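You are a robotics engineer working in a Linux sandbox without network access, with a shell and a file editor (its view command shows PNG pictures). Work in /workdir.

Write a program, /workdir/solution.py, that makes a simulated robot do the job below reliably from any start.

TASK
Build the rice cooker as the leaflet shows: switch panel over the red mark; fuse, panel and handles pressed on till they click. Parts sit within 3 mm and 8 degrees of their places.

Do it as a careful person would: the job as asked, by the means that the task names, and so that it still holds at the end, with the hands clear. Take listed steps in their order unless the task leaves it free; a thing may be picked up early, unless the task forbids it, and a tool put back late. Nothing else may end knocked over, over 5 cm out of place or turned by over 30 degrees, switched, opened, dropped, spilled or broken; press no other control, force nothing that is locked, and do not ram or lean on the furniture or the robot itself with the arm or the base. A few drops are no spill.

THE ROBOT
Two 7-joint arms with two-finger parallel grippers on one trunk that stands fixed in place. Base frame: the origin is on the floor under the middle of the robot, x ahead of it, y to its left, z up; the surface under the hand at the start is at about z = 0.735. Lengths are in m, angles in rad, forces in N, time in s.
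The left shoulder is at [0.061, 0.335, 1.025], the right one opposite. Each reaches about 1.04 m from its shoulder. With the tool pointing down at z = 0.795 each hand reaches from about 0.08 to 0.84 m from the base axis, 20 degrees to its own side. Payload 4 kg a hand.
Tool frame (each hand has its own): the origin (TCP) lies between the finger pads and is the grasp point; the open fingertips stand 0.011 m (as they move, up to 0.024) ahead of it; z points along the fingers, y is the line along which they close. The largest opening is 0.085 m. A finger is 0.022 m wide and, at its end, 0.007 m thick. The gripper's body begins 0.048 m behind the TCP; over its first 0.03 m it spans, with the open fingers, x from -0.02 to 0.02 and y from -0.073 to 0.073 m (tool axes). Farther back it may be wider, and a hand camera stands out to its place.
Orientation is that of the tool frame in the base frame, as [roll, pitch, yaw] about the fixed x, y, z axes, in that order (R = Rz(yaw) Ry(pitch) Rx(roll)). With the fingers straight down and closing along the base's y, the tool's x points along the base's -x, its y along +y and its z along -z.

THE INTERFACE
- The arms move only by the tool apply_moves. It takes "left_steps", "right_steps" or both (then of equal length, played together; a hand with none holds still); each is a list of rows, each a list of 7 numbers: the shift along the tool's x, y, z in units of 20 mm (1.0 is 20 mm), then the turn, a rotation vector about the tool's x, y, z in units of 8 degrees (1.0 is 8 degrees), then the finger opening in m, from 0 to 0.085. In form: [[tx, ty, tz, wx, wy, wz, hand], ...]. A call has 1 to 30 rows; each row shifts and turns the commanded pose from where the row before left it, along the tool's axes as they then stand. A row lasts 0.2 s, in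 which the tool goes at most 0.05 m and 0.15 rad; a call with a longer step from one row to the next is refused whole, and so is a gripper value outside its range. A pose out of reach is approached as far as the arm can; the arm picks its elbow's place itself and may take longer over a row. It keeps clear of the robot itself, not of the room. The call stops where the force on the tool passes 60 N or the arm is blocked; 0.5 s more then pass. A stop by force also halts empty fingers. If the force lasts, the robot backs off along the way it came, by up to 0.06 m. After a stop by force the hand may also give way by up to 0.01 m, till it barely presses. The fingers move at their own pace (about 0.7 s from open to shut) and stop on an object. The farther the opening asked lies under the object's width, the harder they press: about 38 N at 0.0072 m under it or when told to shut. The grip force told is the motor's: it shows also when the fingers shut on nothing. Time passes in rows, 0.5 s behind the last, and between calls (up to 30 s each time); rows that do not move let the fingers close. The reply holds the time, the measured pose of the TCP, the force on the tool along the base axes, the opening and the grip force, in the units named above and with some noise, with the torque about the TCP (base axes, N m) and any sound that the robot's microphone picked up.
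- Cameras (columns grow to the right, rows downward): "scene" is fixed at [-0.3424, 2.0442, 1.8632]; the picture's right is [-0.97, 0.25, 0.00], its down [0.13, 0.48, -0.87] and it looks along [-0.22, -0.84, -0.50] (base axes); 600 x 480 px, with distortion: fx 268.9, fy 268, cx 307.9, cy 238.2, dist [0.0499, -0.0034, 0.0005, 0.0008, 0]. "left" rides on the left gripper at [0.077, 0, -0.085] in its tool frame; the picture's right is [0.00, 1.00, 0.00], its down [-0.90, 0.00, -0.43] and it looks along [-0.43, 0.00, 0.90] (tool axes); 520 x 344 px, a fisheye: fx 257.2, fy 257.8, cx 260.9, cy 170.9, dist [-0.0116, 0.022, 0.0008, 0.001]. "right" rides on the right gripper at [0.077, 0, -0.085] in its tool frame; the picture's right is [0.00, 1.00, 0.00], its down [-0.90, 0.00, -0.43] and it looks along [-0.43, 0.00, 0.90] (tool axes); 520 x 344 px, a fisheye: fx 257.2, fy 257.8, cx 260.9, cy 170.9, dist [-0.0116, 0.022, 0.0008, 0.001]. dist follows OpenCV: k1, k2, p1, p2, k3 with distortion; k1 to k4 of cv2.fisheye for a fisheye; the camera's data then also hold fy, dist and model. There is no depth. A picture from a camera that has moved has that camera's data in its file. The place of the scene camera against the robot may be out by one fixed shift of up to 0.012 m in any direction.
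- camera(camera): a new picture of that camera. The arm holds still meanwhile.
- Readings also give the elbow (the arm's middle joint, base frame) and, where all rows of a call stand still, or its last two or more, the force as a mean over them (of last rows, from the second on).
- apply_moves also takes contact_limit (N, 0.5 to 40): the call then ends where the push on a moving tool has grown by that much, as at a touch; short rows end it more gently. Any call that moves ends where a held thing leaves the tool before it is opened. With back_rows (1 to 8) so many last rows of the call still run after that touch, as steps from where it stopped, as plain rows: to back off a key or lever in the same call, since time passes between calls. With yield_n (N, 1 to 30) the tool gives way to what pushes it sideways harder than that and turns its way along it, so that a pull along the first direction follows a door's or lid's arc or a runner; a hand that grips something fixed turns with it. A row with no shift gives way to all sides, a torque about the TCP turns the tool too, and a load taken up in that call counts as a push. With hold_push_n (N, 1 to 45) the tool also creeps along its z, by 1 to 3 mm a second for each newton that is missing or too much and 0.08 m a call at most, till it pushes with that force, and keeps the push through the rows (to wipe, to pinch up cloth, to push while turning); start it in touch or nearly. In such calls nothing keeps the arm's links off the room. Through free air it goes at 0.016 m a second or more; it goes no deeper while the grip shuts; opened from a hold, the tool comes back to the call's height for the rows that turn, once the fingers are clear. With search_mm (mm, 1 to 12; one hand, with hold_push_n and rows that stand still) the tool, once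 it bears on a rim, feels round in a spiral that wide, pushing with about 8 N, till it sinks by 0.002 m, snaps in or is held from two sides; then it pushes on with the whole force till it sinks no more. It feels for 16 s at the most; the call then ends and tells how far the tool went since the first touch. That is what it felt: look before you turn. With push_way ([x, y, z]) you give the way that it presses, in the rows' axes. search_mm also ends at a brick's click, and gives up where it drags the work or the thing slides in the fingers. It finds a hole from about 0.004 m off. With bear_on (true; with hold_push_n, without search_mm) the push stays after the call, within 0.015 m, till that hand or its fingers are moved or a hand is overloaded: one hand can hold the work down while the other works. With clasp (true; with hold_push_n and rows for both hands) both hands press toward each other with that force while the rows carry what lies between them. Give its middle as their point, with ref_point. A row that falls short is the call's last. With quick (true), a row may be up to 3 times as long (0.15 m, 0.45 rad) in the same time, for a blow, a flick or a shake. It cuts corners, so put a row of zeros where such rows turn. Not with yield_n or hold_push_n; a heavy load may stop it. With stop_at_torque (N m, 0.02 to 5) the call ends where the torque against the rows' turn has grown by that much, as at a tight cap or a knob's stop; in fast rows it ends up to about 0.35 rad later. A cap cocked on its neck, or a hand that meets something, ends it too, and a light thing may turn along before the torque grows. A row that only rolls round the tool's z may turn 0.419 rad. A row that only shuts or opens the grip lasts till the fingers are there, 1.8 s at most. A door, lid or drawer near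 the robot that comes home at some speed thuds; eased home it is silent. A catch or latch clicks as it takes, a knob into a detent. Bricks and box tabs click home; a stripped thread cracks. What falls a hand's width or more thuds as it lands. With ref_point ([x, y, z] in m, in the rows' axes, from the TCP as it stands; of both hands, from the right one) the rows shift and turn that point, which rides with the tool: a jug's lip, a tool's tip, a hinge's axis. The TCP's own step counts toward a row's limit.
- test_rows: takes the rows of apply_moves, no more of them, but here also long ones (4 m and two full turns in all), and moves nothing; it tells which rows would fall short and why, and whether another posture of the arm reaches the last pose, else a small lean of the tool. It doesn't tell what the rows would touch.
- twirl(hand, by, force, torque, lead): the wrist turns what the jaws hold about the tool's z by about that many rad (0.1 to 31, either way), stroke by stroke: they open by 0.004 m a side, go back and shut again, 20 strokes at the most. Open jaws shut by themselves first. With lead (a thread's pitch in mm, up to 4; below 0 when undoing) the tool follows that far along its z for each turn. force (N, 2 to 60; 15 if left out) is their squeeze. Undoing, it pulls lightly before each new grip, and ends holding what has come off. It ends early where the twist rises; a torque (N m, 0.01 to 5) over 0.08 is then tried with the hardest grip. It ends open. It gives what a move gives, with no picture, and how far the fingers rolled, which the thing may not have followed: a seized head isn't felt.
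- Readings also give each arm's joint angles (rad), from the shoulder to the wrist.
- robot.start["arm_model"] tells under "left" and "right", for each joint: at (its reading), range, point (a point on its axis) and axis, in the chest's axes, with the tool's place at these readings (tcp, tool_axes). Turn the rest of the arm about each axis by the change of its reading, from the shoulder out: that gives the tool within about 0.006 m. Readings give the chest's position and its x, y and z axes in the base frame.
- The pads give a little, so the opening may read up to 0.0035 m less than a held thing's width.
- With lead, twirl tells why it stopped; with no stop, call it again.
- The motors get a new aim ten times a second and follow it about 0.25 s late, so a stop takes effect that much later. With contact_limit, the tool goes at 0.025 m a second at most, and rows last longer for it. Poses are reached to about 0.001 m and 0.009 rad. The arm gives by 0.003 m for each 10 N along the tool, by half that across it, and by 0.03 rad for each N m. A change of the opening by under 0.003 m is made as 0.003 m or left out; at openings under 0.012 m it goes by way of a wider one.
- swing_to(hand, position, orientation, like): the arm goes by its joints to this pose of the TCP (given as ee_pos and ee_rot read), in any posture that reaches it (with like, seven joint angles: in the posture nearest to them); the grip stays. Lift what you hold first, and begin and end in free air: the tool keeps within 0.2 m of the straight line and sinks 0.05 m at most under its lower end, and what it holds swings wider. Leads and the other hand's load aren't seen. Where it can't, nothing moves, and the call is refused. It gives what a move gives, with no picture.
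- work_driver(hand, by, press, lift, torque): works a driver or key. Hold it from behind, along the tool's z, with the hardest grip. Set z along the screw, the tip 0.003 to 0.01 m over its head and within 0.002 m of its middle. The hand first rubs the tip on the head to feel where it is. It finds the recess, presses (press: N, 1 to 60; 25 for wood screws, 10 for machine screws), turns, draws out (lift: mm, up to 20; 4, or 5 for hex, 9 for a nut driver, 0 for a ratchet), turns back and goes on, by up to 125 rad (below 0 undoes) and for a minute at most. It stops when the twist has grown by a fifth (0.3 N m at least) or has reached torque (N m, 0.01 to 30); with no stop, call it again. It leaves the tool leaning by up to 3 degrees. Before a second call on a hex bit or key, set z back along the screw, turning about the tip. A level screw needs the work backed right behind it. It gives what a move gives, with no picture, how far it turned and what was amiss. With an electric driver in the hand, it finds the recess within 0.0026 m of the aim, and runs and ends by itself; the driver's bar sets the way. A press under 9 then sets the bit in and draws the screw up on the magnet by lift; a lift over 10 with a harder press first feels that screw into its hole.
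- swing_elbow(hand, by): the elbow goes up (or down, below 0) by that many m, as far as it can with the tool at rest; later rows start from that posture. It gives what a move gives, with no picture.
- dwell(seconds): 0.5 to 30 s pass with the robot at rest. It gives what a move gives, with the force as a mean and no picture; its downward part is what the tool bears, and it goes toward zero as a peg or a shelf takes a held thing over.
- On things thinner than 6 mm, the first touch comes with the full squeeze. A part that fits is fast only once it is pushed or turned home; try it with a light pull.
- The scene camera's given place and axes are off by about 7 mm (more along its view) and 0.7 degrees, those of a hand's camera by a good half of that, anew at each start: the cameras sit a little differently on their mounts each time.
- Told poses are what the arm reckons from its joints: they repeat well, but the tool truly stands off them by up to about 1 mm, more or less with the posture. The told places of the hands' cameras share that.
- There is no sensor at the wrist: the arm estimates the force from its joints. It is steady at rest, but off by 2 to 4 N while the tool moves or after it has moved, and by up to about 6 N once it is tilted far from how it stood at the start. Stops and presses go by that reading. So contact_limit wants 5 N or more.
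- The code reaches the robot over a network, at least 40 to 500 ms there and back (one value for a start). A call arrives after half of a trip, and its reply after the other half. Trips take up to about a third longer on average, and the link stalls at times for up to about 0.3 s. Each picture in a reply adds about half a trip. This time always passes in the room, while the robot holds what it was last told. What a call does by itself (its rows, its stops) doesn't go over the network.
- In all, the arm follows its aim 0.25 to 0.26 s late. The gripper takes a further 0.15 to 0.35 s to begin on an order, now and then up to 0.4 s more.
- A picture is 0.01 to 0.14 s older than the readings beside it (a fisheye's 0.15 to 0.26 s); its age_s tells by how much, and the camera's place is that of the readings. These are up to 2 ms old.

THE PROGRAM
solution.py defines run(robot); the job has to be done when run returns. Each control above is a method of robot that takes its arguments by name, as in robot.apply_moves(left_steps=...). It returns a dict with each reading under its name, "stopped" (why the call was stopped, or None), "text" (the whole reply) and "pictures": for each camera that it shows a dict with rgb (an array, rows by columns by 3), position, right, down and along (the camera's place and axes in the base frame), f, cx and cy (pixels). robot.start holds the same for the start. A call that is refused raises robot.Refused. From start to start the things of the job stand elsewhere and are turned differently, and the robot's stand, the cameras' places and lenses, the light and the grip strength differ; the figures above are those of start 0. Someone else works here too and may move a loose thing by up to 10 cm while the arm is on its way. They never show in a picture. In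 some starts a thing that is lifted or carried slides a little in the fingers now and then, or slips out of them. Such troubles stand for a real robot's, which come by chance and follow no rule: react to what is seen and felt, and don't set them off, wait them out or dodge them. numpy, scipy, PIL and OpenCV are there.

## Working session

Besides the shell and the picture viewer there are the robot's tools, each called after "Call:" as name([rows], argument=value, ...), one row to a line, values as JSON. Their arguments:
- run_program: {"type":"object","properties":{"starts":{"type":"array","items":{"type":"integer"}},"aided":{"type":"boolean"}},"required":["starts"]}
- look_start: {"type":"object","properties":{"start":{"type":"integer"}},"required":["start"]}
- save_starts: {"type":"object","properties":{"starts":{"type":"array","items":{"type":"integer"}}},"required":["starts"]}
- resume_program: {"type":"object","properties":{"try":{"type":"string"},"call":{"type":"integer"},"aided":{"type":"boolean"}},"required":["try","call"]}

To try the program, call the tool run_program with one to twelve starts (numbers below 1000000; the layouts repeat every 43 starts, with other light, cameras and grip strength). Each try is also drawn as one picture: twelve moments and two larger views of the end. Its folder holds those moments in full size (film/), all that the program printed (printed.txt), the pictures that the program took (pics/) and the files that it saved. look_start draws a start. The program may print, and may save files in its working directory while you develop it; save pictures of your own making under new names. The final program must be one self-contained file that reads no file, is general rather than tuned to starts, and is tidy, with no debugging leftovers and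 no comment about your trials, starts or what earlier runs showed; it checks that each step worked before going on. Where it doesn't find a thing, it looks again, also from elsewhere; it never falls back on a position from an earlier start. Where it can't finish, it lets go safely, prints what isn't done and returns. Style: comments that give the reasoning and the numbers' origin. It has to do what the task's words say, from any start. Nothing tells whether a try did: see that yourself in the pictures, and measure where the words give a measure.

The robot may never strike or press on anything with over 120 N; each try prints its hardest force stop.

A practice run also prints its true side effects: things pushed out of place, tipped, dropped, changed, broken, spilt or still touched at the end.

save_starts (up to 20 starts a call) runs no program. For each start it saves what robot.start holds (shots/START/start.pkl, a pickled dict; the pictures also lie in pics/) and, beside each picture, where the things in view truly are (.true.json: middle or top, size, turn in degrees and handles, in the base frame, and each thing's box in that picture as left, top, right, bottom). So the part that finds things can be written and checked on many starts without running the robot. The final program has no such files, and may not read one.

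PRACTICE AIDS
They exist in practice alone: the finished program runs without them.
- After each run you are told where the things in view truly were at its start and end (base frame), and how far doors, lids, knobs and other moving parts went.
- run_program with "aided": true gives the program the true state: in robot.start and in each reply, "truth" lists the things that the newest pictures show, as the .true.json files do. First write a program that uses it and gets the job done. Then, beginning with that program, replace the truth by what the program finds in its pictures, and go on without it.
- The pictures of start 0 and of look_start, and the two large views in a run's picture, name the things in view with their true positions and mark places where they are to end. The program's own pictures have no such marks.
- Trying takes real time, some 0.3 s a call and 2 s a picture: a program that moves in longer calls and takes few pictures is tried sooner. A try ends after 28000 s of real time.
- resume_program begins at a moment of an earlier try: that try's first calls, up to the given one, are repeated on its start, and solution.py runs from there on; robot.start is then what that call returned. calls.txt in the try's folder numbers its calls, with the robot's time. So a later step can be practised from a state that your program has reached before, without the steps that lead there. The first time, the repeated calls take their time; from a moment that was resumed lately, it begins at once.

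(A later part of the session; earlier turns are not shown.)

```bash
cd /workdir && cat src/p2b_find.py
```

```text
# ---------------------------------------------------------------- finding things

class Area:
    """A grid of level places, for pictures redrawn as if from straight above."""

    def __init__(self, low, high, cell):
        self.cell = cell
        self.places = np.stack(np.meshgrid(*map(np.arange, low, high, (cell, cell))), -1)

    def pixels(self, shot, z):
        """Where the shot shows each place at that height (worked out coarsely, then spread)."""
        shape = self.places.shape[1::-1]
        coarse = cv2.resize(self.places, (shape[0] // 3, shape[1] // 3))
        return cv2.resize(shot.project(np.dstack([coarse, np.full(coarse.shape[:2], z)])), shape)


MAT_COLOUR = np.array([98, 122, 140])         # every camera's colours are scaled to show it so


def find_mat(shots):
    """The pose of the blue mat, or None; the cameras' colour casts are set by it."""
    area = Area((0.1, -0.9), (1.1, 0.7), 5 * MM)
    votes, colours = np.zeros(area.places.shape[:2], np.float32), {shot.eye: [] for shot in shots}
    for shot in shots:
        pixels = area.pixels(shot, BENCH_Z)
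        rgb = sample(cv2.GaussianBlur(shot.rgb, (0, 0), 1), pixels)
        red, green, blue = np.moveaxis(np.log(rgb + 4.0), -1, 0)
        seen = (sample(shot.open_view([]), pixels) > 0.5) & (rgb[..., 1] > 70)
        if not seen.any():
            return None
        # Whatever the cast, the mat is the bluest large thing; wood is 0.6 less blue in the log.
        blueness = blue - red - np.percentile((blue - red)[seen], 95)
        mat = seen & (blueness > -0.13)
        votes += mat.astype(float) - (seen & (blueness < -0.5))
        colours[shot.eye].append(rgb[mat])
    for eye, seen in colours.items():
        eye.gain = MAT_COLOUR / np.median(np.vstack(seen), axis=0)
    best, pose = 0.25, None                   # a quarter of the mat must have been seen
    offsets = np.stack(np.meshgrid(*[np.arange(-80, 81) * area.cell] * 2), -1)
    for heading in np.arange(-20, 21) * DEG:
        inside = np.all(np.abs(offsets @ turn(heading * Z)[:2, :2]) < MAT_HALF, axis=-1)
        score = cv2.filter2D(votes, -1, np.float32(inside / inside.sum()), borderType=cv2.BORDER_CONSTANT)
        if score.max() > best:
            place = area.places[np.unravel_index(score.argmax(), score.shape)]
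            best, pose = score.max(), frame((*place, BENCH_Z), turn(heading * Z))
    return pose


def is_colour(name, rgb):
    """The bounds are wide around what the parts show; glare washes the red out to pink."""
    red, green, blue = rgb + 4
    grey = 0.75 < red / green < 1.35 and 0.8 < green / blue < 1.3
    return {"dark": grey and green < 125, "pale": grey and green > 85, "gold": green > 1.1 * blue,
            "red": red > 1.25 * green < 1.5 * blue, "orange": red > 1.1 * green > 1.3 * blue}[name]


def has_colour(thing, shots, others):
    """Whether a third of the pictures show the thing's colour; the rest may look into glare."""
    points, votes = carry(thing.pose, thing.kind.core), []
    for shot in shots:
        shown = shot.shows(points, others)
        if shown.mean() > 0.3:
            votes.append(is_colour(thing.kind.colour, np.median(shot.colour_at(points[shown]), axis=0)))
    return 3 * sum(votes) >= max(len(votes), 1)


def only_look_alike(thing, shots, others):
    """The plate's empty bore has the outline of a sensor in its seat, and so has a sensor that
    is upside down; but neither has the red dot, which fills 0.35 of the area looked at."""
    points = carry(thing.pose, DOT_AREA)
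    return thing.kind is SENSOR and not any(
        np.mean([is_colour("red", rgb) for rgb in shot.colour_at(points)]) > 0.15
        for shot in shots if shot.shows(points, others).all())


def on_its_pin(spring, shot):
    """The coils never give a clean outline, not even of a spring that sits askew. But only in
    one that is upright does the whole top of the pin show, 2 mm under its own."""
    pin = Thing(PIN_TOP, frame(spring.middle - SPRING.middle))
    return settle(pin, [shot], [], 2.4 * MM).share > 0.75


def borne_out(thing, fit, shots, others):
    """A fair fit needs the right colour as well. A good one does not: glare can bleach a part."""
    return fit.share > CERTAIN or fit.share > CONVINCING and has_colour(thing, shots, others)


def edge_field(kind, area, shots, masks, z):
    """The edges that lie at this height, as vectors of twice their direction, so that light
    and dark sides count alike. Edges at other heights do not line up between the pictures."""
    total, weight = 0, 0.7
    for shot, mask in zip(shots, masks):
        pixels = area.pixels(shot, z)
        tones = sample(shot.tones(kind), pixels)
        dx, dy = (cv2.Sobel(tones, -1, 1 - i, i, scale=1 / 8) for i in range(2))
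        doubled = dx * dx - dy * dy, 2 * dx * dy
        field = np.dstack([cv2.transform(part, np.ones((1, 3))) for part in doubled])
        field /= (cv2.magnitude(*cv2.split(field)) + FAINT ** 2)[..., None]
        # A picture counts less from 0.3 m on, where its pixels grow larger than the grid's.
        square = ((area.places - shot.place[:2]) ** 2).sum(-1) + (shot.place[2] - z) ** 2
        seen = np.float32(sample(mask, pixels) * np.minimum(1, 0.3 ** 2 / square))[..., None]
        total, weight = total + field * seen, weight + seen
    return cv2.GaussianBlur(total / weight, (0, 0), 0.8)


def likely_places(kind, rest, area, floor, shots, masks):
    """Scores and poses in the area at which the part's upper outline matches the edges best."""
    model, above = Thing(kind, resting(kind, 0, 0, 0, rest, floor)), np.array([0, 0, 100.0])
    upright = rest[2, 2] > 0.9
    edges = np.vstack([kind.edges] + [tube.flanks(100 * rest[2]) for tube in kind.flanked if not upright])
    points, tangents = carry(model.pose, edges[:, :3]), edges[:, 3:6] @ rest.T
    upper = model.hit(above, unit(points - above)) > np.linalg.norm(points - above, axis=1) - MM
    levels = np.round(points[:, 2] / MM).astype(int)
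    level = max(set(levels[upper]), key=lambda value: (levels[upper] == value).sum() + value / 5)
    chosen = upper & (np.abs(levels - level) < 2)
    field = edge_field(kind, area, shots, masks, level * MM)
    # The large parts have round outlines; their heading is looked for afterwards.
    circular = kind in LARGE or (kind.round and upright)
    headings = [0] if circular else np.arange(0, (2 if kind is LEVER else 1) * np.pi, 3 * MM / kind.reach)
    half, scores = int(kind.reach / area.cell) + 2, []
    for heading in headings:
        axes = turn(heading * Z)
        column, row = np.round(points[chosen] @ axes[:2].T / area.cell).astype(int).T + half
        doubled = 2 * np.arctan2(*(tangents[chosen] @ axes[1::-1].T).T) + np.pi
        stencil = np.zeros((2 * half + 1, 2 * half + 1, 2), np.float32)
        np.add.at(stencil, (row, column), np.c_[np.cos(doubled), np.sin(doubled)] / len(row))
        scores.append(sum(cv2.filter2D(field[..., i], -1, stencil[..., i], borderType=cv2.BORDER_CONSTANT)
                          for i in range(2)))
    score, best = np.max(scores, axis=0), np.argmax(scores, axis=0)
    peaks = np.argwhere((score == cv2.dilate(score, np.ones((11, 11)))) & (score > 0.12))
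    return [(score[peak], resting(kind, *area.places[peak], headings[best[peak]], rest, floor))
            for peak in map(tuple, peaks)]


def collide(thing, other):
    """Whether two parts would take up the same room. Large ones do not stand in one another."""
    if thing.kind in LARGE and other.kind in LARGE:
        return np.linalg.norm((thing.middle - other.middle)[:2]) < 0.1
    return other.kind in COUNTS and any(b.distance(carry(a.pose, a.kind.core)).min() < -MM
                                        for a, b in ((thing, other), (other, thing)))


def candidates(kind, count, corners, floor, shots, others):
    """The likeliest things of this kind that the pictures show on a level floor between two
    corners, clear of the others: so many for each way that it can rest."""
    area = Area(*corners, (2.5 if kind in LARGE else 1.5) * MM)
    masks = [shot.open_view(others if floor == BENCH_Z else []) for shot in shots]
    for rest in kind.rests:
        places = likely_places(kind, rest, area, floor, shots, masks)
        things = (Thing(kind, pose) for _, pose in sorted(places, key=lambda place: -place[0])[:60])
        yield from itertools.islice((thing for thing in things if has_colour(thing, shots, others)
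                                     and not any(collide(thing, other) for other in others)), count)


def edge_votes(kind, places, shots):
    """For a grid of places in space: which way an edge would have to run there to match the
    pictures. The vote for a tangent t is t M t; the upper half of each matrix M is returned."""
    rows, columns = np.triu_indices(3)
    total, weight = 0, 1.5
    for shot in shots:
        tones = cv2.GaussianBlur(shot.tones(kind).mean(-1), (0, 0), 0.7)
        slope = np.dstack([cv2.Sobel(tones, -1, 1 - i, i, scale=1 / 8) for i in range(2)])
        pixels = np.dstack(np.meshgrid(*map(np.arange, tones.shape[::-1])))
        across = unit(shot.rays(pixels + unit(slope)) - shot.rays(pixels))
        along = np.cross(shot.rays(pixels), across)
        square = (slope ** 2).sum(-1, keepdims=True)
        field = along[..., rows] * along[..., columns] - across[..., rows] * across[..., columns]
        field = cv2.GaussianBlur(np.float32(field * square / (square + FAINT ** 2 / 4)), (0, 0), 2.5)
        pixels = shot.project(places.reshape(len(places), -1, 3))
        seen = sample(shot.open_view([]), pixels)[..., None]
        total = total + seen * np.dstack([sample(field[..., i], pixels) for i in range(6)])
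        weight = weight + seen
    return (total / weight).reshape(*places.shape[:3], 6)


def leaning(kind, count, corners, shots, others):
    """The likeliest large things of this kind at any height and tilt, clear of the others.
    The rim is tried every 8 mm, and tilted in steps of 9 degrees up to lying on its side."""
    cell, margin, rim, upper = 8 * MM, 11, kind.edges[:90:3], np.triu_indices(3)
    spans = map(np.arange, (*corners[0], BENCH_Z), (*corners[1], BENCH_Z + 0.24), [cell] * 3)
    places = np.stack(np.meshgrid(*spans, indexing="ij"), -1)
    votes = np.pad(edge_votes(kind, places, shots), [(margin, margin)] * 3 + [(0, 0)])
    found = []
    for tilt in np.arange(9, 91, 9) * DEG:
        for bearing in np.linspace(0, 360, int(40 * np.sin(tilt)), endpoint=False):
            axes, score = turn((*polar(tilt, bearing), 0)), 0
            for point, tangent in zip(rim[:, :2] @ axes[:, :2].T, rim[:, 3:6] @ axes.T):
                first = np.round(point / cell).astype(int) + margin
                products = np.float32(np.outer(tangent, tangent) * (2 - np.eye(3)))[upper]
                score = score + votes[tuple(map(slice, first, first + places.shape[:3]))] @ products
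            for index in np.argpartition(-score, 30, axis=None)[:30]:
                pose = frame(places.reshape(-1, 3)[index], axes) @ frame(-rim[0, 2] * Z)
                found.append((score.flat[index], Thing(kind, pose)))
    chosen = []
    for _, thing in sorted(found, key=lambda entry: -entry[0]):
        skin = carry(thing.pose, kind.skin)
        if (len(chosen) < count and abs(skin[:, 2].min() - BENCH_Z - 60 * MM) < 60 * MM + cell
                and all(np.linalg.norm(thing.middle - other.middle) > 2 * cell for other in chosen)
                and not any(other.distance(skin).min() < -cell for other in others)):
            chosen.append(thing)
    return chosen


def nearest(shots, thing, count):
    """The pictures that show the thing best."""
    points = carry(thing.pose, thing.kind.core)
    return sorted(shots, key=lambda shot: -shot.shows(points, []).mean()
                  / np.linalg.norm(shot.place - thing.middle) ** 2)[:count]


def find_heading(thing, shots, others):
    if not thing.kind.round:
        sweep(thing, nearest(shots, thing, 4), others,
              {5: np.arange(0, 2 * np.pi / thing.kind.folds, 3 * DEG)}, thing.pose[:3, :3])


def fit_found(thing, shots, others, dropped):
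    """Fit a candidate, and return the share of its edges that show. A dropped one may have come
    to lean on something; the smallest parts are too stubby for that."""
    shots = nearest(shots, thing, 5)
    if thing.kind in LARGE:
        find_heading(thing, shots, others)
    level, level_pose = settle(thing, shots, others, 5 * MM, 12 * DEG), thing.pose
    if dropped and thing.kind.reach > 20 * MM:
        reaches = [reach for reach in (16, 12, 8, 6, 4, 3, 2) if reach < thing.kind.reach / (3 * MM)]
        refine([thing], shots, others, [thing.kind.reach / 4] * 3 + [20 * DEG] * 3, reaches=reaches)
        if thing.kind in LARGE:
            find_heading(thing, shots, others)
        aslant = refine([thing], shots, others, [3 * MM] * 3 + [5 * DEG] * 3)
        # So free a fit finds some edges anywhere, so it has to be far better, and above the bench.
        if (aslant.share > max(level.share, CERTAIN) + 0.1 and aslant.count > PLENTY
                and carry(thing.pose, thing.kind.skin)[:, 2].min() > BENCH_Z - 3 * MM):
            return aslant.share
    thing.pose = level_pose
    return level.share * min(level.count / (2.5 * PLENTY), 1)     # one picture alone may deceive


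ON_BENCH = np.array([4 * MM, 4 * MM, 0, 0, 0, 5 * DEG])       # the doubt of a candidate's pose


def find_pads(eye, shots):
    """The open fingers are all that stays in place from one picture to the next. Where they
    show tells roughly how the camera is shifted. Returns the picture of them alone."""
    own = [shot for shot in shots if shot.eye is eye]
    blend = np.mean([shot.rgb for shot in own], axis=0)
    shot = Shot({**own[0].picture, "rgb": blend}, eye, np.eye(4), None)
    pads, axes = Thing(PADS, shot.tool), MOUNT[:3, :3]
    across, along = np.arange(-12, 12.1, 0.75) * MM, np.arange(-16, 17, 2) * MM
    sweep(pads, [shot], [], {0: across, 1: across, 2: along}, axes)
    eye.error = eye.error + np.r_[(shot.tool - pads.pose)[:3, 3] @ axes, 0, 0, 0]
    return shot


def calibrate(things, shots, others, pads):
    """Fit the large parts and the cameras' mounts together. The pictures face different ways,
    so a mount's error cannot hide in the parts' places; the pads tell its shift from its turn."""
    for reaches in ((5, 4, 3), (3, 2, 1.5, 1.5)):
        for thing in things:
            find_heading(thing, shots, [other for other in things + others if other is not thing])
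        refine(things, shots, others, ON_BENCH, reaches=reaches, pads=pads)


def mark_pixels(mark, pose, shot, others):
    """How many pixels the mark takes up in the picture; 0 if it is hidden or nearly edge-on."""
    points = carry(pose, np.vstack([mark.light, mark.dark]))
    toward = shot.place - points.mean(0)
    facing = unit(toward) @ pose[:3, :3] @ mark.normal
    if facing < 0.4 or not shot.shows(points, others).all():
        return 0
    return facing * mark.size * shot.focal[0] / np.linalg.norm(toward)


def mark_contrast(mark, pose, shot):
    def level(points, percentile):
        return np.array([np.percentile(shot.colour_at(carry(pose, points + shift * Y))[:, mark.channel],
                                       percentile) + 4 for shift in mark.shifts])

    return np.log(level(mark.light, 50 + mark.spread) / level(mark.dark, 50 - mark.spread)).max()


def read_faces(thing, sightings, others):
    """A block's outline is the same after a half turn about any axis. Of these poses the thing
    takes the one that its marks bear out best. Returns its lead over the next different one.
    Each sighting is a picture and the middle of the block as that picture shows it."""
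    kind, ranked = thing.kind, []
    for axis in (0 * X, X, Y, Z):
        turned = thing.pose @ nudged(np.eye(4), np.r_[0, 0, 0, np.pi * axis], np.eye(3), kind.middle)
        score = 0
        for mark, (shot, middle) in itertools.product(kind.marks, sightings):
            pose = frame(middle - thing.middle) @ turned
            pixels = mark_pixels(mark, pose, shot, others)
            if pixels > 2:
                contrast = mark_contrast(mark, pose, shot)
                print("    mark", axis, mark.normal, round(pixels, 1), round(contrast, 2))  #dev
                # A mark counts in full from 4 pixels on: for the pose if it shows, else against it.
                score += min(pixels - 2, 2) * np.clip(2 * contrast / mark.contrast - 2, -1, 1)
        ranked.append((score, turned))
    ranked.sort(key=lambda entry: -entry[0])
    best, thing.pose = ranked[0]
    return best - next(score for score, pose in ranked
                       if min(apart(pose, thing.pose @ alike)[1] for alike in kind.alike) > 1)
```

```bash
cd /workdir && sed -n 272,478p src/p5_job.py
```

```text
            tool = frame(carry(thing.pose, thing.kind.high * Z) + axes @ (-20 * MM, 0, -90 * MM), axes)
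            if hand.chain.leeway(tool) > 0 and self.bench.way(hand, hand.aim, hand.angles, tool, OPEN):
                return self.approach(hand, tool, OPEN)
        return None

    def gauge(self, hand, base):
        """An arm may stand up to 3 mm higher or lower than it reads, which would spoil every close
        fit. The size of the base in a picture from above tells the height to about 0.4 mm."""
        shot = None if hand.gauged else self.look_down(base, 90, [hand])
        if shot:
            with supposing(base, base.pose):
                fit = refit(base, [shot], self.around(base), np.r_[[3 * MM] * 3, 0, 0, 2 * DEG],
                            dict.fromkeys(range(3), np.linspace(-6, 6, 9) * MM))
                droop = base.pose[2, 3] - BENCH_Z + UNDERSIZE
            print("  gauge", hand.side, round(droop / MM, 1), np.round(fit, 2))  #dev
            hand.gauged = fit.share > CERTAIN
            if hand.gauged and abs(droop) > MM:
                hand.correct_height(droop)

    def read_faces(self, thing):
        """Look at a block from the sides that may bear its marks until it is clear how it lies.
        If it stays unclear, the likelier pose stands."""
        normals = [side * thing.pose[:3, :3] @ mark.normal for mark in thing.kind.marks for side in (1, -1)]
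        sightings = []
        for normal in sorted(normals, key=lambda normal: (abs(normal[2]) > 0.5, normal[0])):
            shot = None if thing.faces_known else self.look_at(thing, normal)
            if shot:
                self.locate(thing, shot)
                sightings.append((shot, thing.middle))
                thing.faces_known = read_faces(thing, sightings, self.around(thing)) > 0.5
                print("  faces", thing.faces_known, faces_truth(thing))  #dev

    def locate(self, thing, shot):
        """Fit a loose thing to a close picture."""
        before, others = thing.pose, self.around(thing)
        fit = settle(thing, [shot], others, 8 * MM, 8 * DEG)
        if apart(thing.pose, before)[0] > 5 * MM:         # the best fit may lie farther on
            fit = settle(thing, [shot], others, 12 * MM, 20 * DEG)
        note("loose", thing, fit, before, shot)  #dev
        if fit.count < PLENTY / 2:                        # a neighbour hides it
            thing.pose = before
        elif not borne_out(thing, fit, [shot], others):
            thing.pose = before
            raise Trouble(f"the {thing.kind.name} is not where it was")

    def refit_host(self, host, shot, screens=()):
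        """Fit the part that takes the next one; it slides easily on the mat."""
        before, shifts = host.pose, np.linspace(-12, 12, 21) * MM
        fit = refit(host, [shot], [*self.around(host), *screens], HOST_DOUBT,
                    {0: shifts, 1: shifts, 5: np.linspace(-6, 6, 9) * DEG})
        note("host", host, fit, before, shot)  #dev
        # With few samples, it takes three in four to rule out chance.
        if fit.share < (CONVINCING if fit.count > PLENTY else 0.75) or fit.count < PLENTY / 2:
            host.pose = before
            if fit.count > PLENTY:                        # else the load hides it
                raise Trouble(f"the {host.kind.name} is not where it was")

    def refit_load(self, hand, shot):
        """A large or long load may have swung or slid in its grip. A small one is mostly hidden
        by the fingers, but they centre it."""
        thing, axes = hand.load, shot.tool[:3, :3]
        before = thing.pose = shot.tool @ hand.hold
        if thing.kind not in LARGE + [PANEL]:
            note("load", thing, refine([thing], [shot], self.around(thing), np.r_[0, 0.7 * MM, 0, 0, 0, 0.7 * DEG], axes, reaches=(3, 2, 1.5)), before, shot, axes)  #dev
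            thing.pose = before  #dev
            return
        spans = {2: np.arange(-2, 11) * MM, 4: np.arange(-9, 10, 3) * DEG,
                 5: [0] if thing.kind.round else np.arange(-10, 11, 2) * DEG}
        doubt = np.r_[1.5 * MM, 1 * MM, 1.5 * MM, 2 * DEG, 2 * DEG, 1 * DEG]
        fit = refit(thing, [shot], self.around(thing), doubt, spans, axes)
        if fit.share < CERTAIN:                           # a wide swing about the fingertips
            thing.pose, swings = before, np.arange(-16, 17, 2) * DEG
            fit = refit(thing, [shot], self.around(thing), doubt, {2: spans[2], 3: swings, 4: swings[::2]},
                        axes, carry(shot.tool, tip_ahead(hand.width) * Z))
        note("load", thing, fit, before, shot, axes)  #dev
        if fit.share < CONVINCING or fit.count < PLENTY / 2:
            thing.pose = before
            if fit.count >= PLENTY / 2:                   # else the fingers hide it
                raise Trouble(f"the {thing.kind.name} is not in the fingers as it was taken")
        hand.hold = inverse(shot.tool) @ thing.pose

    def slide(self, hand, shot):
        """How far the load seems to have slid down between the pads; 1 mm is within the error."""
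        thing, held = hand.load, shot.tool @ hand.hold
        with supposing(thing, held):
            sweep(thing, [shot], self.around(thing), {2: np.arange(0, -thing.kind.bite - MM / 2, -MM)})
            print("  slide", round((held[2, 3] - thing.pose[2, 3]) / MM))  #dev
            length = held[2, 3] - thing.pose[2, 3]
        return length if length > 1.5 * MM else 0

    def sits(self, thing, host, seat, shot):
        """Whether the picture shows the thing in its seat. Seen at a slant, a part that has stayed
        too high seems shifted as well. Once it has been felt to go home three times, a poor fit
        is put down to the light."""
        self.refit_host(host, shot)
        thing.pose = host.pose @ seat
        doubt = np.r_[2 * MM, 2 * MM, 0, 0, 0, 0 if thing.kind.round else 3 * DEG]
        shifts, swings = np.linspace(-6, 6, 11) * MM, np.linspace(-15, 15, 13) * DEG
        fit = refit(thing, [shot], self.around(thing), doubt,
                    {0: shifts, 1: shifts, 5: [0] if thing.kind.round else swings})
        note("seat", thing, fit, host.pose @ seat, shot)  #dev
        off, twist = apart(thing.pose, host.pose @ seat)
        if only_look_alike(thing, [shot], self.around(thing)):
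            thing.faces_known = False
            return False
        seen = fit.share > (CERTAIN if self.seatings[self.steps_left()[0]] < 3 else CONVINCING)
        if thing.kind is SPRING:
            seen = fit.share > CONVINCING and on_its_pin(thing, shot)
        return seen and off < SEATED and twist < 5 * DEG

    # ------------------------------------------------------------ taking and giving

    def take(self, move):
        """Look, grip and lift. The fingers are asked 8 mm too far, which gives their full force."""
        thing, hand, grip = move.thing, move.hand, move.grip
        self.locate(thing, self.approach(hand, raised(thing.pose @ grip.pose, HOVER), grip.opening))
        pick = thing.pose @ grip.pose
        if self.bench.gap(hand, [pick], hand_balls(grip.opening), thing) < -2 * MM:
            raise Trouble(f"the {thing.kind.name} lies too near its neighbour for this grip")
        hand.ease_to(raised(pick, 30 * MM))
        hand.sink_to(pick[2, 3], 3 * MM)
        if hand.pose[2, 3] > pick[2, 3] + 3.5 * MM:       # nearer, they have only grazed the bench
            raise Trouble(f"the fingers met something over the {thing.kind.name}")
        hand.grip(grip.width - 8 * MM)
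        hand.width, hand.origin = grip.width, thing.pose
        if not hand.holds():
            raise Trouble(f"the fingers did not close on the {thing.kind.name}")
        self.handled.add(thing.kind)
        thing.faces_known = not thing.kind.marks          # wherever it ends, they are read anew
        hand.load, hand.hold = thing, inverse(hand.pose) @ raised(thing.pose, GIVE)
        hand.hold[1, 3] -= (hand.hold @ grip.pose)[1, 3]  # the fingers have centred it
        hand.ease_to(raised(pick, 20 * MM), 4 * MM)
        self.refit_load(hand, hand.look())

    def let_go(self, hand):
        """The fingers open just enough, and fully only once they are clear of everything."""
        thing, hand.load = hand.load, None
        hand.grip(hand.opening + thing.kind.release)
        closing = hand.aim[:3, 1]                         # the fingers rise along their pads
        hand.ease_to(frame(HOVER * unit(Z - closing * closing[2])) @ hand.aim)
        if self.bench.gap(hand, [hand.aim], hand_balls(OPEN), thing) > 5 * MM:
            hand.grip(OPEN)

    def lower(self, hand, goal):
        """Lower the load slowly, so that the parts' chamfers have time to guide it.
        Returns how far it stays above the goal."""
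        height = (goal @ inverse(hand.hold))[2, 3]
        hand.sink_to(height - GIVE, 1.1 * MM)
        print("  lower", round((hand.pose[2, 3] - height) / MM, 1), bool(hand.stopped))  #dev
        return hand.pose[2, 3] - height

    def set_down(self, hand, goal):
        thing = hand.load
        self.travel(hand, raised(goal @ inverse(hand.hold), HOVER))
        hand.play([hand.aim] * 2)
        self.refit_load(hand, hand.look())
        hand.ease_to(raised(goal @ inverse(hand.hold), 14 * MM))
        self.lower(hand, goal)
        self.let_go(hand)
        if np.abs(goal[2, :3]).max() < np.cos(20 * DEG):
            self.bench.things.remove(thing)
            raise Trouble(f"the {thing.kind.name} had to be toppled")
        thing.pose = goal
        self.locate(thing, hand.look())

    def shift(self, move):
        """Carry a part to another place on the bench."""
        tell(move, False)  #dev
        self.take(move)
        self.set_down(move.hand, move.goal)

    def push_clear(self, thing):
        """Push a part that no grip gets at into the open. It turns on the way, so it has to be
        looked for afterwards."""
        hand, poses = self.planner.push(thing) or (None, None)
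        if hand:
            print("  push clear", hand.side, np.round(poses[0][:3, 3] / MM), np.round(poses[-1][:3, 3] / MM), np.round(heading_and_lean(poses[0])[1] / DEG))  #dev
            self.approach(hand, poses[0] @ frame(-BACK * Z), 0)
            with suppress(Trouble):
                hand.ease_to(poses[0])
                hand.play(poses, feeling=True)
            hand.ease_to(hand.aim @ frame(-BACK * Z))

    def insert(self, hand, step, host, seat):
        """Line the load up over its seat and lower it until it is home. The chamfers are too
        blunt to guide a gripped part, so where it stays on the rim it is lifted and tried aside."""
        def over_seat(height):
            return raised(host.pose @ seat @ inverse(hand.hold), step.drop + height)

        # The panel comes down 3 mm from the shell: if it had swung, its foot would catch the rim.
        if step.kind is PANEL:
            self.travel(hand, hand.chain.drawn_in(over_seat(SHELL.high[2] + WIDE_BERTH)))
            hand.play([hand.aim] * 2)
            self.refit_load(hand, hand.look())
        self.travel(hand, over_seat(step.hover))
        hand.clicked = False
        for trials in TRIALS:
            hand.ease_to(over_seat(step.hover))
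            shot = hand.look()
            self.refit_load(hand, shot)
            self.refit_host(host, shot)
            slide = 0 if trials is TRIALS[0] else self.slide(hand, shot)
            height = step.hover - 4 * MM
            for trial in trials:
                hand.ease_to(frame(hand.aim[:3, :2] @ trial * (1, 1, 0)) @ over_seat(height))
                left = self.lower(hand, raised(host.pose @ seat, step.drop))
                if left < HOME + slide or hand.clicked:
```

```bash
cd /workdir && cat src/p4_plan.py
```

```text
# ---------------------------------------------------------------- ways through the room

WIDE_BERTH = 18 * MM    # kept from everything on the way over the bench
ELBOW = 52 * MM         # the arm's radius at its middle joint, rounded up
SPARE = 0.2             # rad that a plan leaves each joint short of its limit
OVER_ALL = 140 * MM     # the tool point's height at which the fingers clear the shell by as much


class Bench:
    """All that is known to stand on and around the bench."""

    def __init__(self, hands):
        self.hands, self.furniture, self.things = hands, [], []
        self.mat = self.corners = None                    # the mat's pose, and the area to search

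    def furnish(self, mat):
        self.mat, self.corners = mat, mat[:2, 3] + np.array([(-0.42, -0.38), (0.25, 0.46)])
        self.furniture = [Thing(WALL, mat), Thing(NEXT_PLACE, mat), Thing(LEAFLET, mat @ LEAFLET_ON_MAT)]

    def besides(self, *things):
        return [thing for thing in self.things if thing not in things]

    def apart_from(self, thing):
        """The parts that stay behind when this one is carried off."""
        return [other for other in self.besides(thing) if not (thing and other.host is thing)]

    def around(self, thing):
        return self.besides(thing) + self.furniture

    def loose(self, thing):
        """The other parts that are not built in."""
        return [other for other in self.besides(thing) if not other.host and other.kind is not BASE]

    @contextmanager
    def without(self, things):
        """For planning: these things are gone meanwhile."""
        before, self.things = self.things, self.besides(*things)
        try:
            yield
        finally:
            self.things = before

    def above(self, x, y, z, heading):
        """A pose of the tool over the mat; from its middle in mm, heading in degrees."""
        return self.mat @ frame(np.array([x, y, z]) * MM, tool_axes(heading * DEG))

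    def home(self, hand):
        """Where a hand waits while the other one works: aside, but far enough out that the
        upper arm does not stand upright, where the shoulder's joints line up."""
        return self.above(-200, 520, 170, -90) if hand.side == "left" else self.above(-225, -250, 170, 90)

    def gap(self, hand, poses, balls, ignore=None):
        """The least distance (up to 30 mm) of these balls, riding on the tool, from anything."""
        poses = np.array(poses)
        points = (balls[:, :3] @ poses[:, :3, :3].transpose(0, 2, 1) + poses[:, None, :3, 3]).reshape(-1, 3)
        radii = np.tile(balls[:, 3], len(poses))
        idle = [Thing(IDLE_HAND, frame(self.home(other)[:3, 3]))
                for other in self.hands if other is not hand]
        least = min(30 * MM, (points[:, 2] - radii).min() - BENCH_Z)
        for thing in self.apart_from(ignore) + self.furniture + idle:
            local = carry(inverse(thing.pose), points)
            near = np.maximum(thing.kind.low - local, local - thing.kind.high).max(1) - radii < least
            if near.any():
                # Parts may stand close to the wall, which is drawn 10 mm too near: it needs less berth.
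                gap = (thing.distance(points[near]) - radii[near]).min()
                least = min(least, 6 * gap if thing.kind is WALL else gap)
        return least

    def follow(self, hand, angles, poses, spare=SPARE, berth=WIDE_BERTH):
        """The joint angles after these poses, or None if a joint or the wall is in the way."""
        if np.linalg.norm(hand.chain.wrist(np.array(poses)), axis=1).max() > STRETCH + 3 * MM:
            return None
        result = hand.chain.follow(angles, poses, spare)
        if result and self.furniture[0].distance(result[1]).min() > ELBOW + berth:
            return result[0]
        return None

    def way(self, hand, start, angles, goal, opening, load=None, hold=None, spare=SPARE, berth=WIDE_BERTH):
        """Legs (up, over, down) as low as is safe, and the joint angles at their end; or None."""
        balls = hand_balls(opening)
        if load:
            balls = np.vstack([balls, np.c_[carry(hold, load.kind.skin), np.zeros(len(load.kind.skin))]])

        def clear(first, last, laps, margin):
            return self.gap(hand, [first] + glide(first, last, laps, 12 * MM), balls, load) >= margin

        def over(pose, level):
            """The pose at that level, drawn into reach and away from the wall."""
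            pose = hand.chain.drawn_in(raised(pose, max(level - pose[2, 3], 0)))
            room = (self.furniture[0].distance(carry(pose, balls[:, :3])) - balls[:, 3]).min()
            return frame(max(4 * MM - room, 0) * self.mat[:3, 1]) @ pose

        def reached(first, last, laps):
            return [hand.chain.drawn_in(pose) for pose in glide(first, last, laps)]

        # The way up and the way down may come as close to things as their ends do.
        tight = min(0.5 * MM, self.gap(hand, [start, goal], balls, load) - 0.5 * MM)
        # A load is carried low, where a slip does least harm. An empty hand goes over the tallest
        # part, since someone may have moved it.
        lowest = min(start[2, 3], goal[2, 3]) if load else BENCH_Z + OVER_ALL
        # From under one of the shell's ledges, the way leads aside before it leads up.
        exits = [frame((*polar(30 * MM, bearing), 0)) @ start for bearing in range(0, 360, 30)]
        roofed = load and not clear(start, raised(start, 60 * MM), 0, tight)
        out = max(exits, key=lambda pose: self.gap(hand, [pose], balls, load)) if roofed else start
        if not clear(start, out, 0, tight):
            return None
        for laps in (0, 1, -1):
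            if self.follow(hand, angles, reached(start, goal, laps), spare, berth) is None:
                continue
            for level in np.arange(lowest, BENCH_Z + 0.36, 15 * MM):
                first, last = over(out, level), over(goal, level)
                if not (clear(first, last, laps, berth) and clear(out, first, 0, tight)
                        and clear(last, goal, 0, tight)):
                    continue
                legs = [glide(start, out), glide(out, first), reached(first, last, laps), glide(last, goal)]
                legs = [leg for leg, before in zip(legs, (start, out, first, last))
                        if not np.allclose(leg[-1], before, atol=1e-4)]
                end = self.follow(hand, angles, sum(legs, [start]), spare, berth)
                if end is not None:
                    return legs, end
        return None


# ---------------------------------------------------------------- choosing hand and grip

ROOMY = 1.5             # the crowding of a hand that has 3.5 mm of room
HOVER = 45 * MM         # from this far above its grip the hand looks at a part once more
BACK = 120 * MM         # from this far behind the fingers come in for a push
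PATIENCE = 100          # links of a chain of moves that are tried; each takes up to a second or so
Grip = namedtuple("Grip", "pose width opening cost")      # pose: the tool's, in the part's frame
Move = namedtuple("Move", "thing hand grip goal")
TURNED = [np.eye(3), ON_SIDE, ON_SIDE.T, ON_SIDE @ ON_SIDE]       # the rests that a part is turned to


def up_of(pose):
    """Which of its own axes points up."""
    axis = np.abs(pose[2, :3]).argmax()
    return tuple(np.sign(pose[2, axis]) * np.eye(3)[axis] + 0)


def levelled(pose):
    """The axes of a part that leans on something, once it lies flat."""
    up = pose[:3, :3] @ up_of(pose)
    return turn(unit(np.cross(up, Z)) * np.arccos(min(up[2], 1))) @ pose[:3, :3]


def level_grips(kind, pinch, up):
    """Fingertip places, tool axes and costs for lifting a part and setting it down as it is.
    The hand leans only about the line along which the fingers close, so the pads stay flat."""
    heights, leans = kind.skin @ up, (0, 7, -7, 14, -14, 21, -21, 28, -28)
    for y, lean in itertools.product((pinch.direction, -pinch.direction), leans):
        z = -np.cos(lean * DEG) * up - np.sin(lean * DEG) * np.cross(y, up)
        # The leaning pad's lower corner goes as deep as the bite allows.
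        lowest = max(heights.max() - kind.bite, heights.min() + 1.5 * MM)
        depth = heights.max() - lowest - PAD * abs(np.sin(lean * DEG))
        if depth > 2.5 * MM:
            # The pad's middle line crosses the pinch half way down the gripped stretch.
            crossing = pinch.point + (heights.max() - depth / 2 - pinch.point @ up) * up
            yield crossing - z * depth / 2 / (z @ up), y, z, pinch.cost + abs(lean) / 20


def tipping_grips(kind, pinch, up, up_after):
    """The same for a quarter turn: the hand leans by about half of it at either end."""
    for y, lean in itertools.product((pinch.direction, -pinch.direction), (35, 40, 45, 50, 55)):
        z = -np.cos(lean * DEG) * up - np.sin(lean * DEG) * up_after
        lowest = [max((kind.skin @ axis).max() - 25 * MM, (kind.skin @ axis).min() + 1.5 * MM)
                  + PAD * abs(np.cross(y, z) @ axis) for axis in (up, up_after)]
        yield np.linalg.solve([up, up_after, y], [*lowest, pinch.point @ y]), y, z, 0


@cache
def grips(kind, up, up_after):
    """The grips for lifting a part with one of its axes up and setting it down with the same
    or the next one up."""
    up, up_after, found = np.array(up), np.array(up_after), []
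    for pinch in kind.pinches:
        slant = max(abs(pinch.direction @ up), abs(pinch.direction @ up_after))
        if pinch.cost and abs((pinch.point - kind.middle) @ up) > 4.5 * MM:
            continue
        if slant < 0.1 and up @ up_after > 0.5:
            options = level_grips(kind, pinch, up)
        elif slant < 0.1 and up @ up_after > -0.5 and not pinch.cost:
            options = tipping_grips(kind, pinch, up, up_after)
        elif kind is POT and up @ Z > 0.5 < up_after @ Z:
            z = unit(np.cross(pinch.direction, np.cross(pinch.direction, Z)))
            options = [(pinch.point, side * pinch.direction, z, 0) for side in (1, -1)]
        else:
            continue
        opening = min(pinch.width + kind.spare, OPEN)
        balls = hand_balls(opening)
        for tip, y, z, cost in options:
            pose = frame(tip - tip_ahead(pinch.width) * z, np.array([np.cross(y, z), y, z]).T)
            if (kind.distance(carry(pose, balls[:, :3])) - balls[:, 3]).min() > 1 * MM:
                found.append(Grip(pose, pinch.width, opening, cost))
    return found


@contextmanager
def supposing(thing, pose):
    """For planning: the thing stands at this pose meanwhile."""
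    before, thing.pose = thing.pose, pose
    try:
        yield
    finally:
        thing.pose = before


class Planner:
    """Chooses the next move of a part: which hand, which grip, and where to."""

    def __init__(self, bench):
        self.bench, self.patience = bench, PATIENCE

    def crowding(self, hand, thing, pose, opening):
        """The cost of bringing the fingers straight down to this pose: nil with 8 mm of room."""
        balls = hand_balls(opening)
        if self.bench.gap(hand, [pose], balls, thing) < 0.5 * MM:
            return np.inf
        descent = [raised(pose, height * MM) for height in (6, 14, 24, 34, 45, 60, 80)]
        gap = self.bench.gap(hand, descent, balls, thing)
        return np.inf if gap < 1.5 * MM else max(8 * MM - gap, 0) / (3 * MM)

    def blindness(self, thing, pose, grip):
        """The cost of a grip over which the camera cannot see a small part at this pose."""
        camera = carry(raised(pose @ grip.pose, HOVER), CAMERA)
        line = carry(pose, thing.kind.middle) - camera
        run = min(other.hit(camera, unit(line)[None])[0] for other in self.bench.besides(thing))
        # The last 12 mm may pass through the pin or the blade that takes the part.
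        return 3 * (thing.kind not in LARGE and run < np.linalg.norm(line) - 12 * MM)

    def strain(self, hand, poses, hover):
        """The cost of the arm's posture over each of these poses: nil with 40 mm of leeway."""
        leeway = np.minimum(hand.chain.leeway(poses), hand.chain.leeway(raised(poses, hover)))
        return np.where(leeway > 4 * MM, np.maximum(1 - leeway / (40 * MM), 0), np.inf)

    def within_reach(self, thing, pose, spare, crowded=np.inf):
        """Whether a hand gets at the thing at this pose, less crowded than that, with the fingers
        so much wider apart than the thing."""
        return any(self.strain(hand, pose @ grip.pose, HOVER) < np.inf
                   and self.crowding(hand, thing, pose @ grip.pose, min(grip.width + spare, OPEN)) < crowded
                   for grip in grips(thing.kind, up_of(pose), up_of(pose)) for hand in self.bench.hands)

    def liftable(self, thing, crowded=np.inf):
        return self.within_reach(thing, thing.pose, thing.kind.spare, crowded)

    def placeable(self, thing, seat):
        """Whether a hand gets at the seat, and no loose part lies under it or right beside it."""
        footprint = carry(seat, thing.kind.skin) * (1, 1, 0) + (BENCH_Z + 7 * MM) * Z
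        return (all(other.distance(footprint).min() > 12 * MM for other in self.bench.loose(thing))
                and self.within_reach(thing, seat, thing.kind.release))

    def visit(self, hand, start, angles, end, hover, *held):
        """The joint angles after going over this pose, down to it and up again; or None."""
        above = raised(end, hover)
        way = self.bench.way(hand, start, angles, above, *held)
        return way and self.bench.follow(hand, way[1], glide(above, end) + glide(end, above))

    def moves(self, thing, goals, hover=HOVER, extra=0):
        """The moves that bring the thing to one of the goals in one grip: the best for each goal,
        the cheapest first. Room and joints are checked only for those that come to the top.
        The goals have the same side up; extra is what each costs of itself."""
        options = grips(thing.kind, up_of(thing.pose), up_of(goals[0]))
        if not options:
            return
        picks = thing.pose @ np.array([grip.pose for grip in options])
        puts = np.array(goals)[:, None] @ np.array([grip.pose for grip in options])
        swings = np.array([apart(thing.pose, goal)[1] for goal in goals])
        queue = []
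        for side, hand in enumerate(self.bench.hands):
            # Turning the part or the hand costs a little, so that of equal moves the plainest wins.
            costs = ((0.2 * swings + extra)[:, None] + self.strain(hand, puts, hover)
                     + [grip.cost + 0.1 * apart(hand.aim, pick)[1] for grip, pick in zip(options, picks)]
                     + self.strain(hand, picks, HOVER))
            queue += [(costs[goal, grip], False, side, goal, grip)
                      for goal, grip in np.argwhere(costs < np.inf)]
        heapq.heapify(queue)

        @cache
        def pick_crowding(hand, grip):
            return self.crowding(hand, thing, picks[grip], options[grip].opening)

        @cache
        def lifted(hand, grip):
            return self.visit(hand, hand.aim, hand.angles, picks[grip], HOVER, options[grip].opening)

        done, failures = set(), 0
        while queue and failures < 40:
            cost, checked, side, goal, grip = heapq.heappop(queue)
            hand, put, width = self.bench.hands[side], puts[goal, grip], options[grip].width
            if goal in done or pick_crowding(hand, grip) == np.inf:
                continue
            if not checked:
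                cost += (pick_crowding(hand, grip) + self.blindness(thing, thing.pose, options[grip])
                         + self.crowding(hand, thing, put, width + thing.kind.release)
                         + self.blindness(thing, goals[goal], options[grip]))
                if cost < np.inf:
                    heapq.heappush(queue, (cost, True, side, goal, grip))
            elif lifted(hand, grip) is not None:
                angles = self.visit(hand, raised(picks[grip], HOVER), lifted(hand, grip), put, hover,
                                    width, thing, inverse(options[grip].pose))
                home = self.bench.home(hand)
                if angles is not None and self.bench.way(hand, raised(put, hover), angles, home, width):
                    done.add(goal)
                    yield Move(thing, hand, options[grip], goals[goal])
                else:
                    failures += 1

    def free_spots(self, thing):
        """Places on the bench with room around them, best where both hands reach well. The bench
        ends 437 mm before the mat's middle; small parts stay farther from there, as they may roll."""
        ahead = range(-320 if thing.kind in LARGE else -260, 121, 20)
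        places = carry(self.bench.mat, patch(ahead, range(-280, 301, 20), [10]))
        size = thing.kind.high[0] if thing.kind in LARGE else thing.kind.reach
        rooms = {other: np.linalg.norm((places - other.middle)[:, :2], axis=1) - other.kind.high[0] - size
                 if other.kind in LARGE else other.distance(places) - size
                 for other in self.bench.around(thing)}
        room = np.min(list(rooms.values()), axis=0)
        # The hands want 70 mm around the base for their work.
        ease = np.min([left - 70 * MM * (other.kind is BASE and thing.kind in LARGE)
                       for other, left in rooms.items()], axis=0)
        far = np.max([np.linalg.norm(places - hand.chain.shoulder, axis=1)
                      for hand in self.bench.hands], axis=0)
        worth = np.minimum(ease, 70 * MM) - 0.15 * far - 0.1 * np.linalg.norm(places - thing.middle, axis=1)
        spots = []
        for index in np.argsort(-worth):
            place = places[index, :2]
            if room[index] > 12 * MM and all(np.linalg.norm(place - spot) > 70 * MM for spot in spots):
                spots.append(place)
        return spots[:8]

    def set_downs(self, thing, rest):
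        """Moves that lay the thing on a free spot, resting as given; the better spots first."""
        spots, headings = self.free_spots(thing), np.arange(0, 360, 30) * DEG
        goals = [resting(thing.kind, *spot, heading, rest) for spot in spots for heading in headings]
        if goals:
            yield from self.moves(thing, goals, extra=0.7 * np.arange(len(spots)).repeat(len(headings)))

    def chain(self, thing, seats, hover, shifts):
        """The first move of a chain that seats the thing: quarter turns until it is the right way
        up, with so many plain shifts among them, and then the move to the seat. Or None."""
        def turns_left(axes):
            return min(1 - np.dot(up_of(axes), up_of(seat)) for seat in seats)

        start = thing.pose
        self.patience -= 1
        if turns_left(start) == 0 and shifts == 0:
            same_side_up = [seat for seat in seats if up_of(seat) == up_of(start)]
            return next(self.moves(thing, same_side_up, hover), None)
        options = [(rest, shifts) for rest in TURNED if turns_left(rest) == turns_left(start) - 1]
        if shifts:
            options.insert(0, (levelled(start), shifts - 1))
        for rest, shifts_left in options:
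            for move in itertools.islice(self.set_downs(thing, rest), 14):
                if self.patience <= 0:
                    return None
                with supposing(thing, move.goal):
                    if self.chain(thing, seats, hover, shifts_left):
                        return move
        return None

    def clearing(self, thing, has_room):
        """A move that takes a loose part away, so that the thing comes to have room; or None."""
        def has_room_without(others):
            with self.bench.without(others):
                return has_room()

        hindrances = self.bench.loose(thing)
        if not has_room_without(hindrances):
            return None
        for other in list(hindrances):
            rest = [hindrance for hindrance in hindrances if hindrance is not other]
            hindrances = rest if has_room_without(rest) else hindrances
        for other in hindrances:
            for move in itertools.islice(self.set_downs(other, levelled(other.pose)), 40):
                with supposing(other, move.goal):
                    if has_room_without([hindrance for hindrance in hindrances if hindrance is not other]):
                        return move
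        return None

    def push(self, thing):
        """How shut fingers can push a hemmed-in part to where it is easily lifted: a hand and its
        poses along the bench; or None. The fingers' broad sides and the least lean come first."""
        points, middle = carry(thing.pose, thing.kind.skin), thing.middle
        leans = [0 * X] + [np.r_[polar(lean * DEG, toward), 0]
                           for lean in (15, 30, 42) for toward in range(0, 360, 45)]
        for length, bearing in itertools.product((50 * MM, 80 * MM, 110 * MM), range(0, 360, 20)):
            way = np.r_[polar(1, bearing), 0]
            track = np.vstack([points + share * length * way for share in np.arange(1, 11) / 10])
            if min(other.distance(track).min() for other in self.bench.around(thing)) < 0:
                continue
            with supposing(thing, frame(length * way) @ thing.pose):
                if not self.liftable(thing, ROOMY):
                    continue
            behind = middle - (((middle - points) @ way).max() + PAD + 4 * MM) * way
            for lean, twist, hand in itertools.product(leans, (90, -90, 0, 180), self.bench.hands):
                axes = tool_axes((bearing + twist) * DEG, lean)
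                tip = np.r_[behind[:2], BENCH_Z + 3 * MM + PAD * np.sin(np.linalg.norm(lean))]
                first = frame(tip - tip_ahead(0) * axes[:, 2], axes)
                poses = [first] + glide(first, frame((length + 8 * MM) * way) @ first, pace=10 * MM)
                # The fingers come and go along their own length, which takes them under a ledge.
                swept = np.array([[pose @ frame(-share * BACK * Z) for share in np.linspace(0, 1, 9)]
                                  for pose in poses])
                if (hand.chain.leeway(swept).min() > 4 * MM
                        and self.bench.gap(hand, swept[0], hand_balls(0)) > MM
                        and self.bench.gap(hand, np.vstack(swept), hand_balls(0), thing) > MM
                        and self.visit(hand, hand.aim, hand.angles, swept[0, -1], MM, 0) is not None):
                    return hand, poses
        return None

    def next_move(self, thing, seats, hover):
        """Room is made first: at the seat, and where the thing lies."""
        for has_room in (lambda: self.placeable(thing, seats[0]), lambda: self.liftable(thing)):
            move = None if has_room() else self.clearing(thing, has_room)
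            if move:
                return move
        if thing.kind is LEVER and up_of(thing.pose)[0]:
            # No grip turns the switch arm off its edge; but it topples once it leans by over 20 degrees.
            return next(self.set_downs(thing, turn(-58 * DEG * up_of(thing.pose)[0] * Y)), None)
        for shifts in range(3):
            self.patience = PATIENCE
            move = self.chain(thing, seats, hover, shifts)
            if move:
                return move
        return self.clearing(thing, lambda: self.liftable(thing, ROOMY))
```

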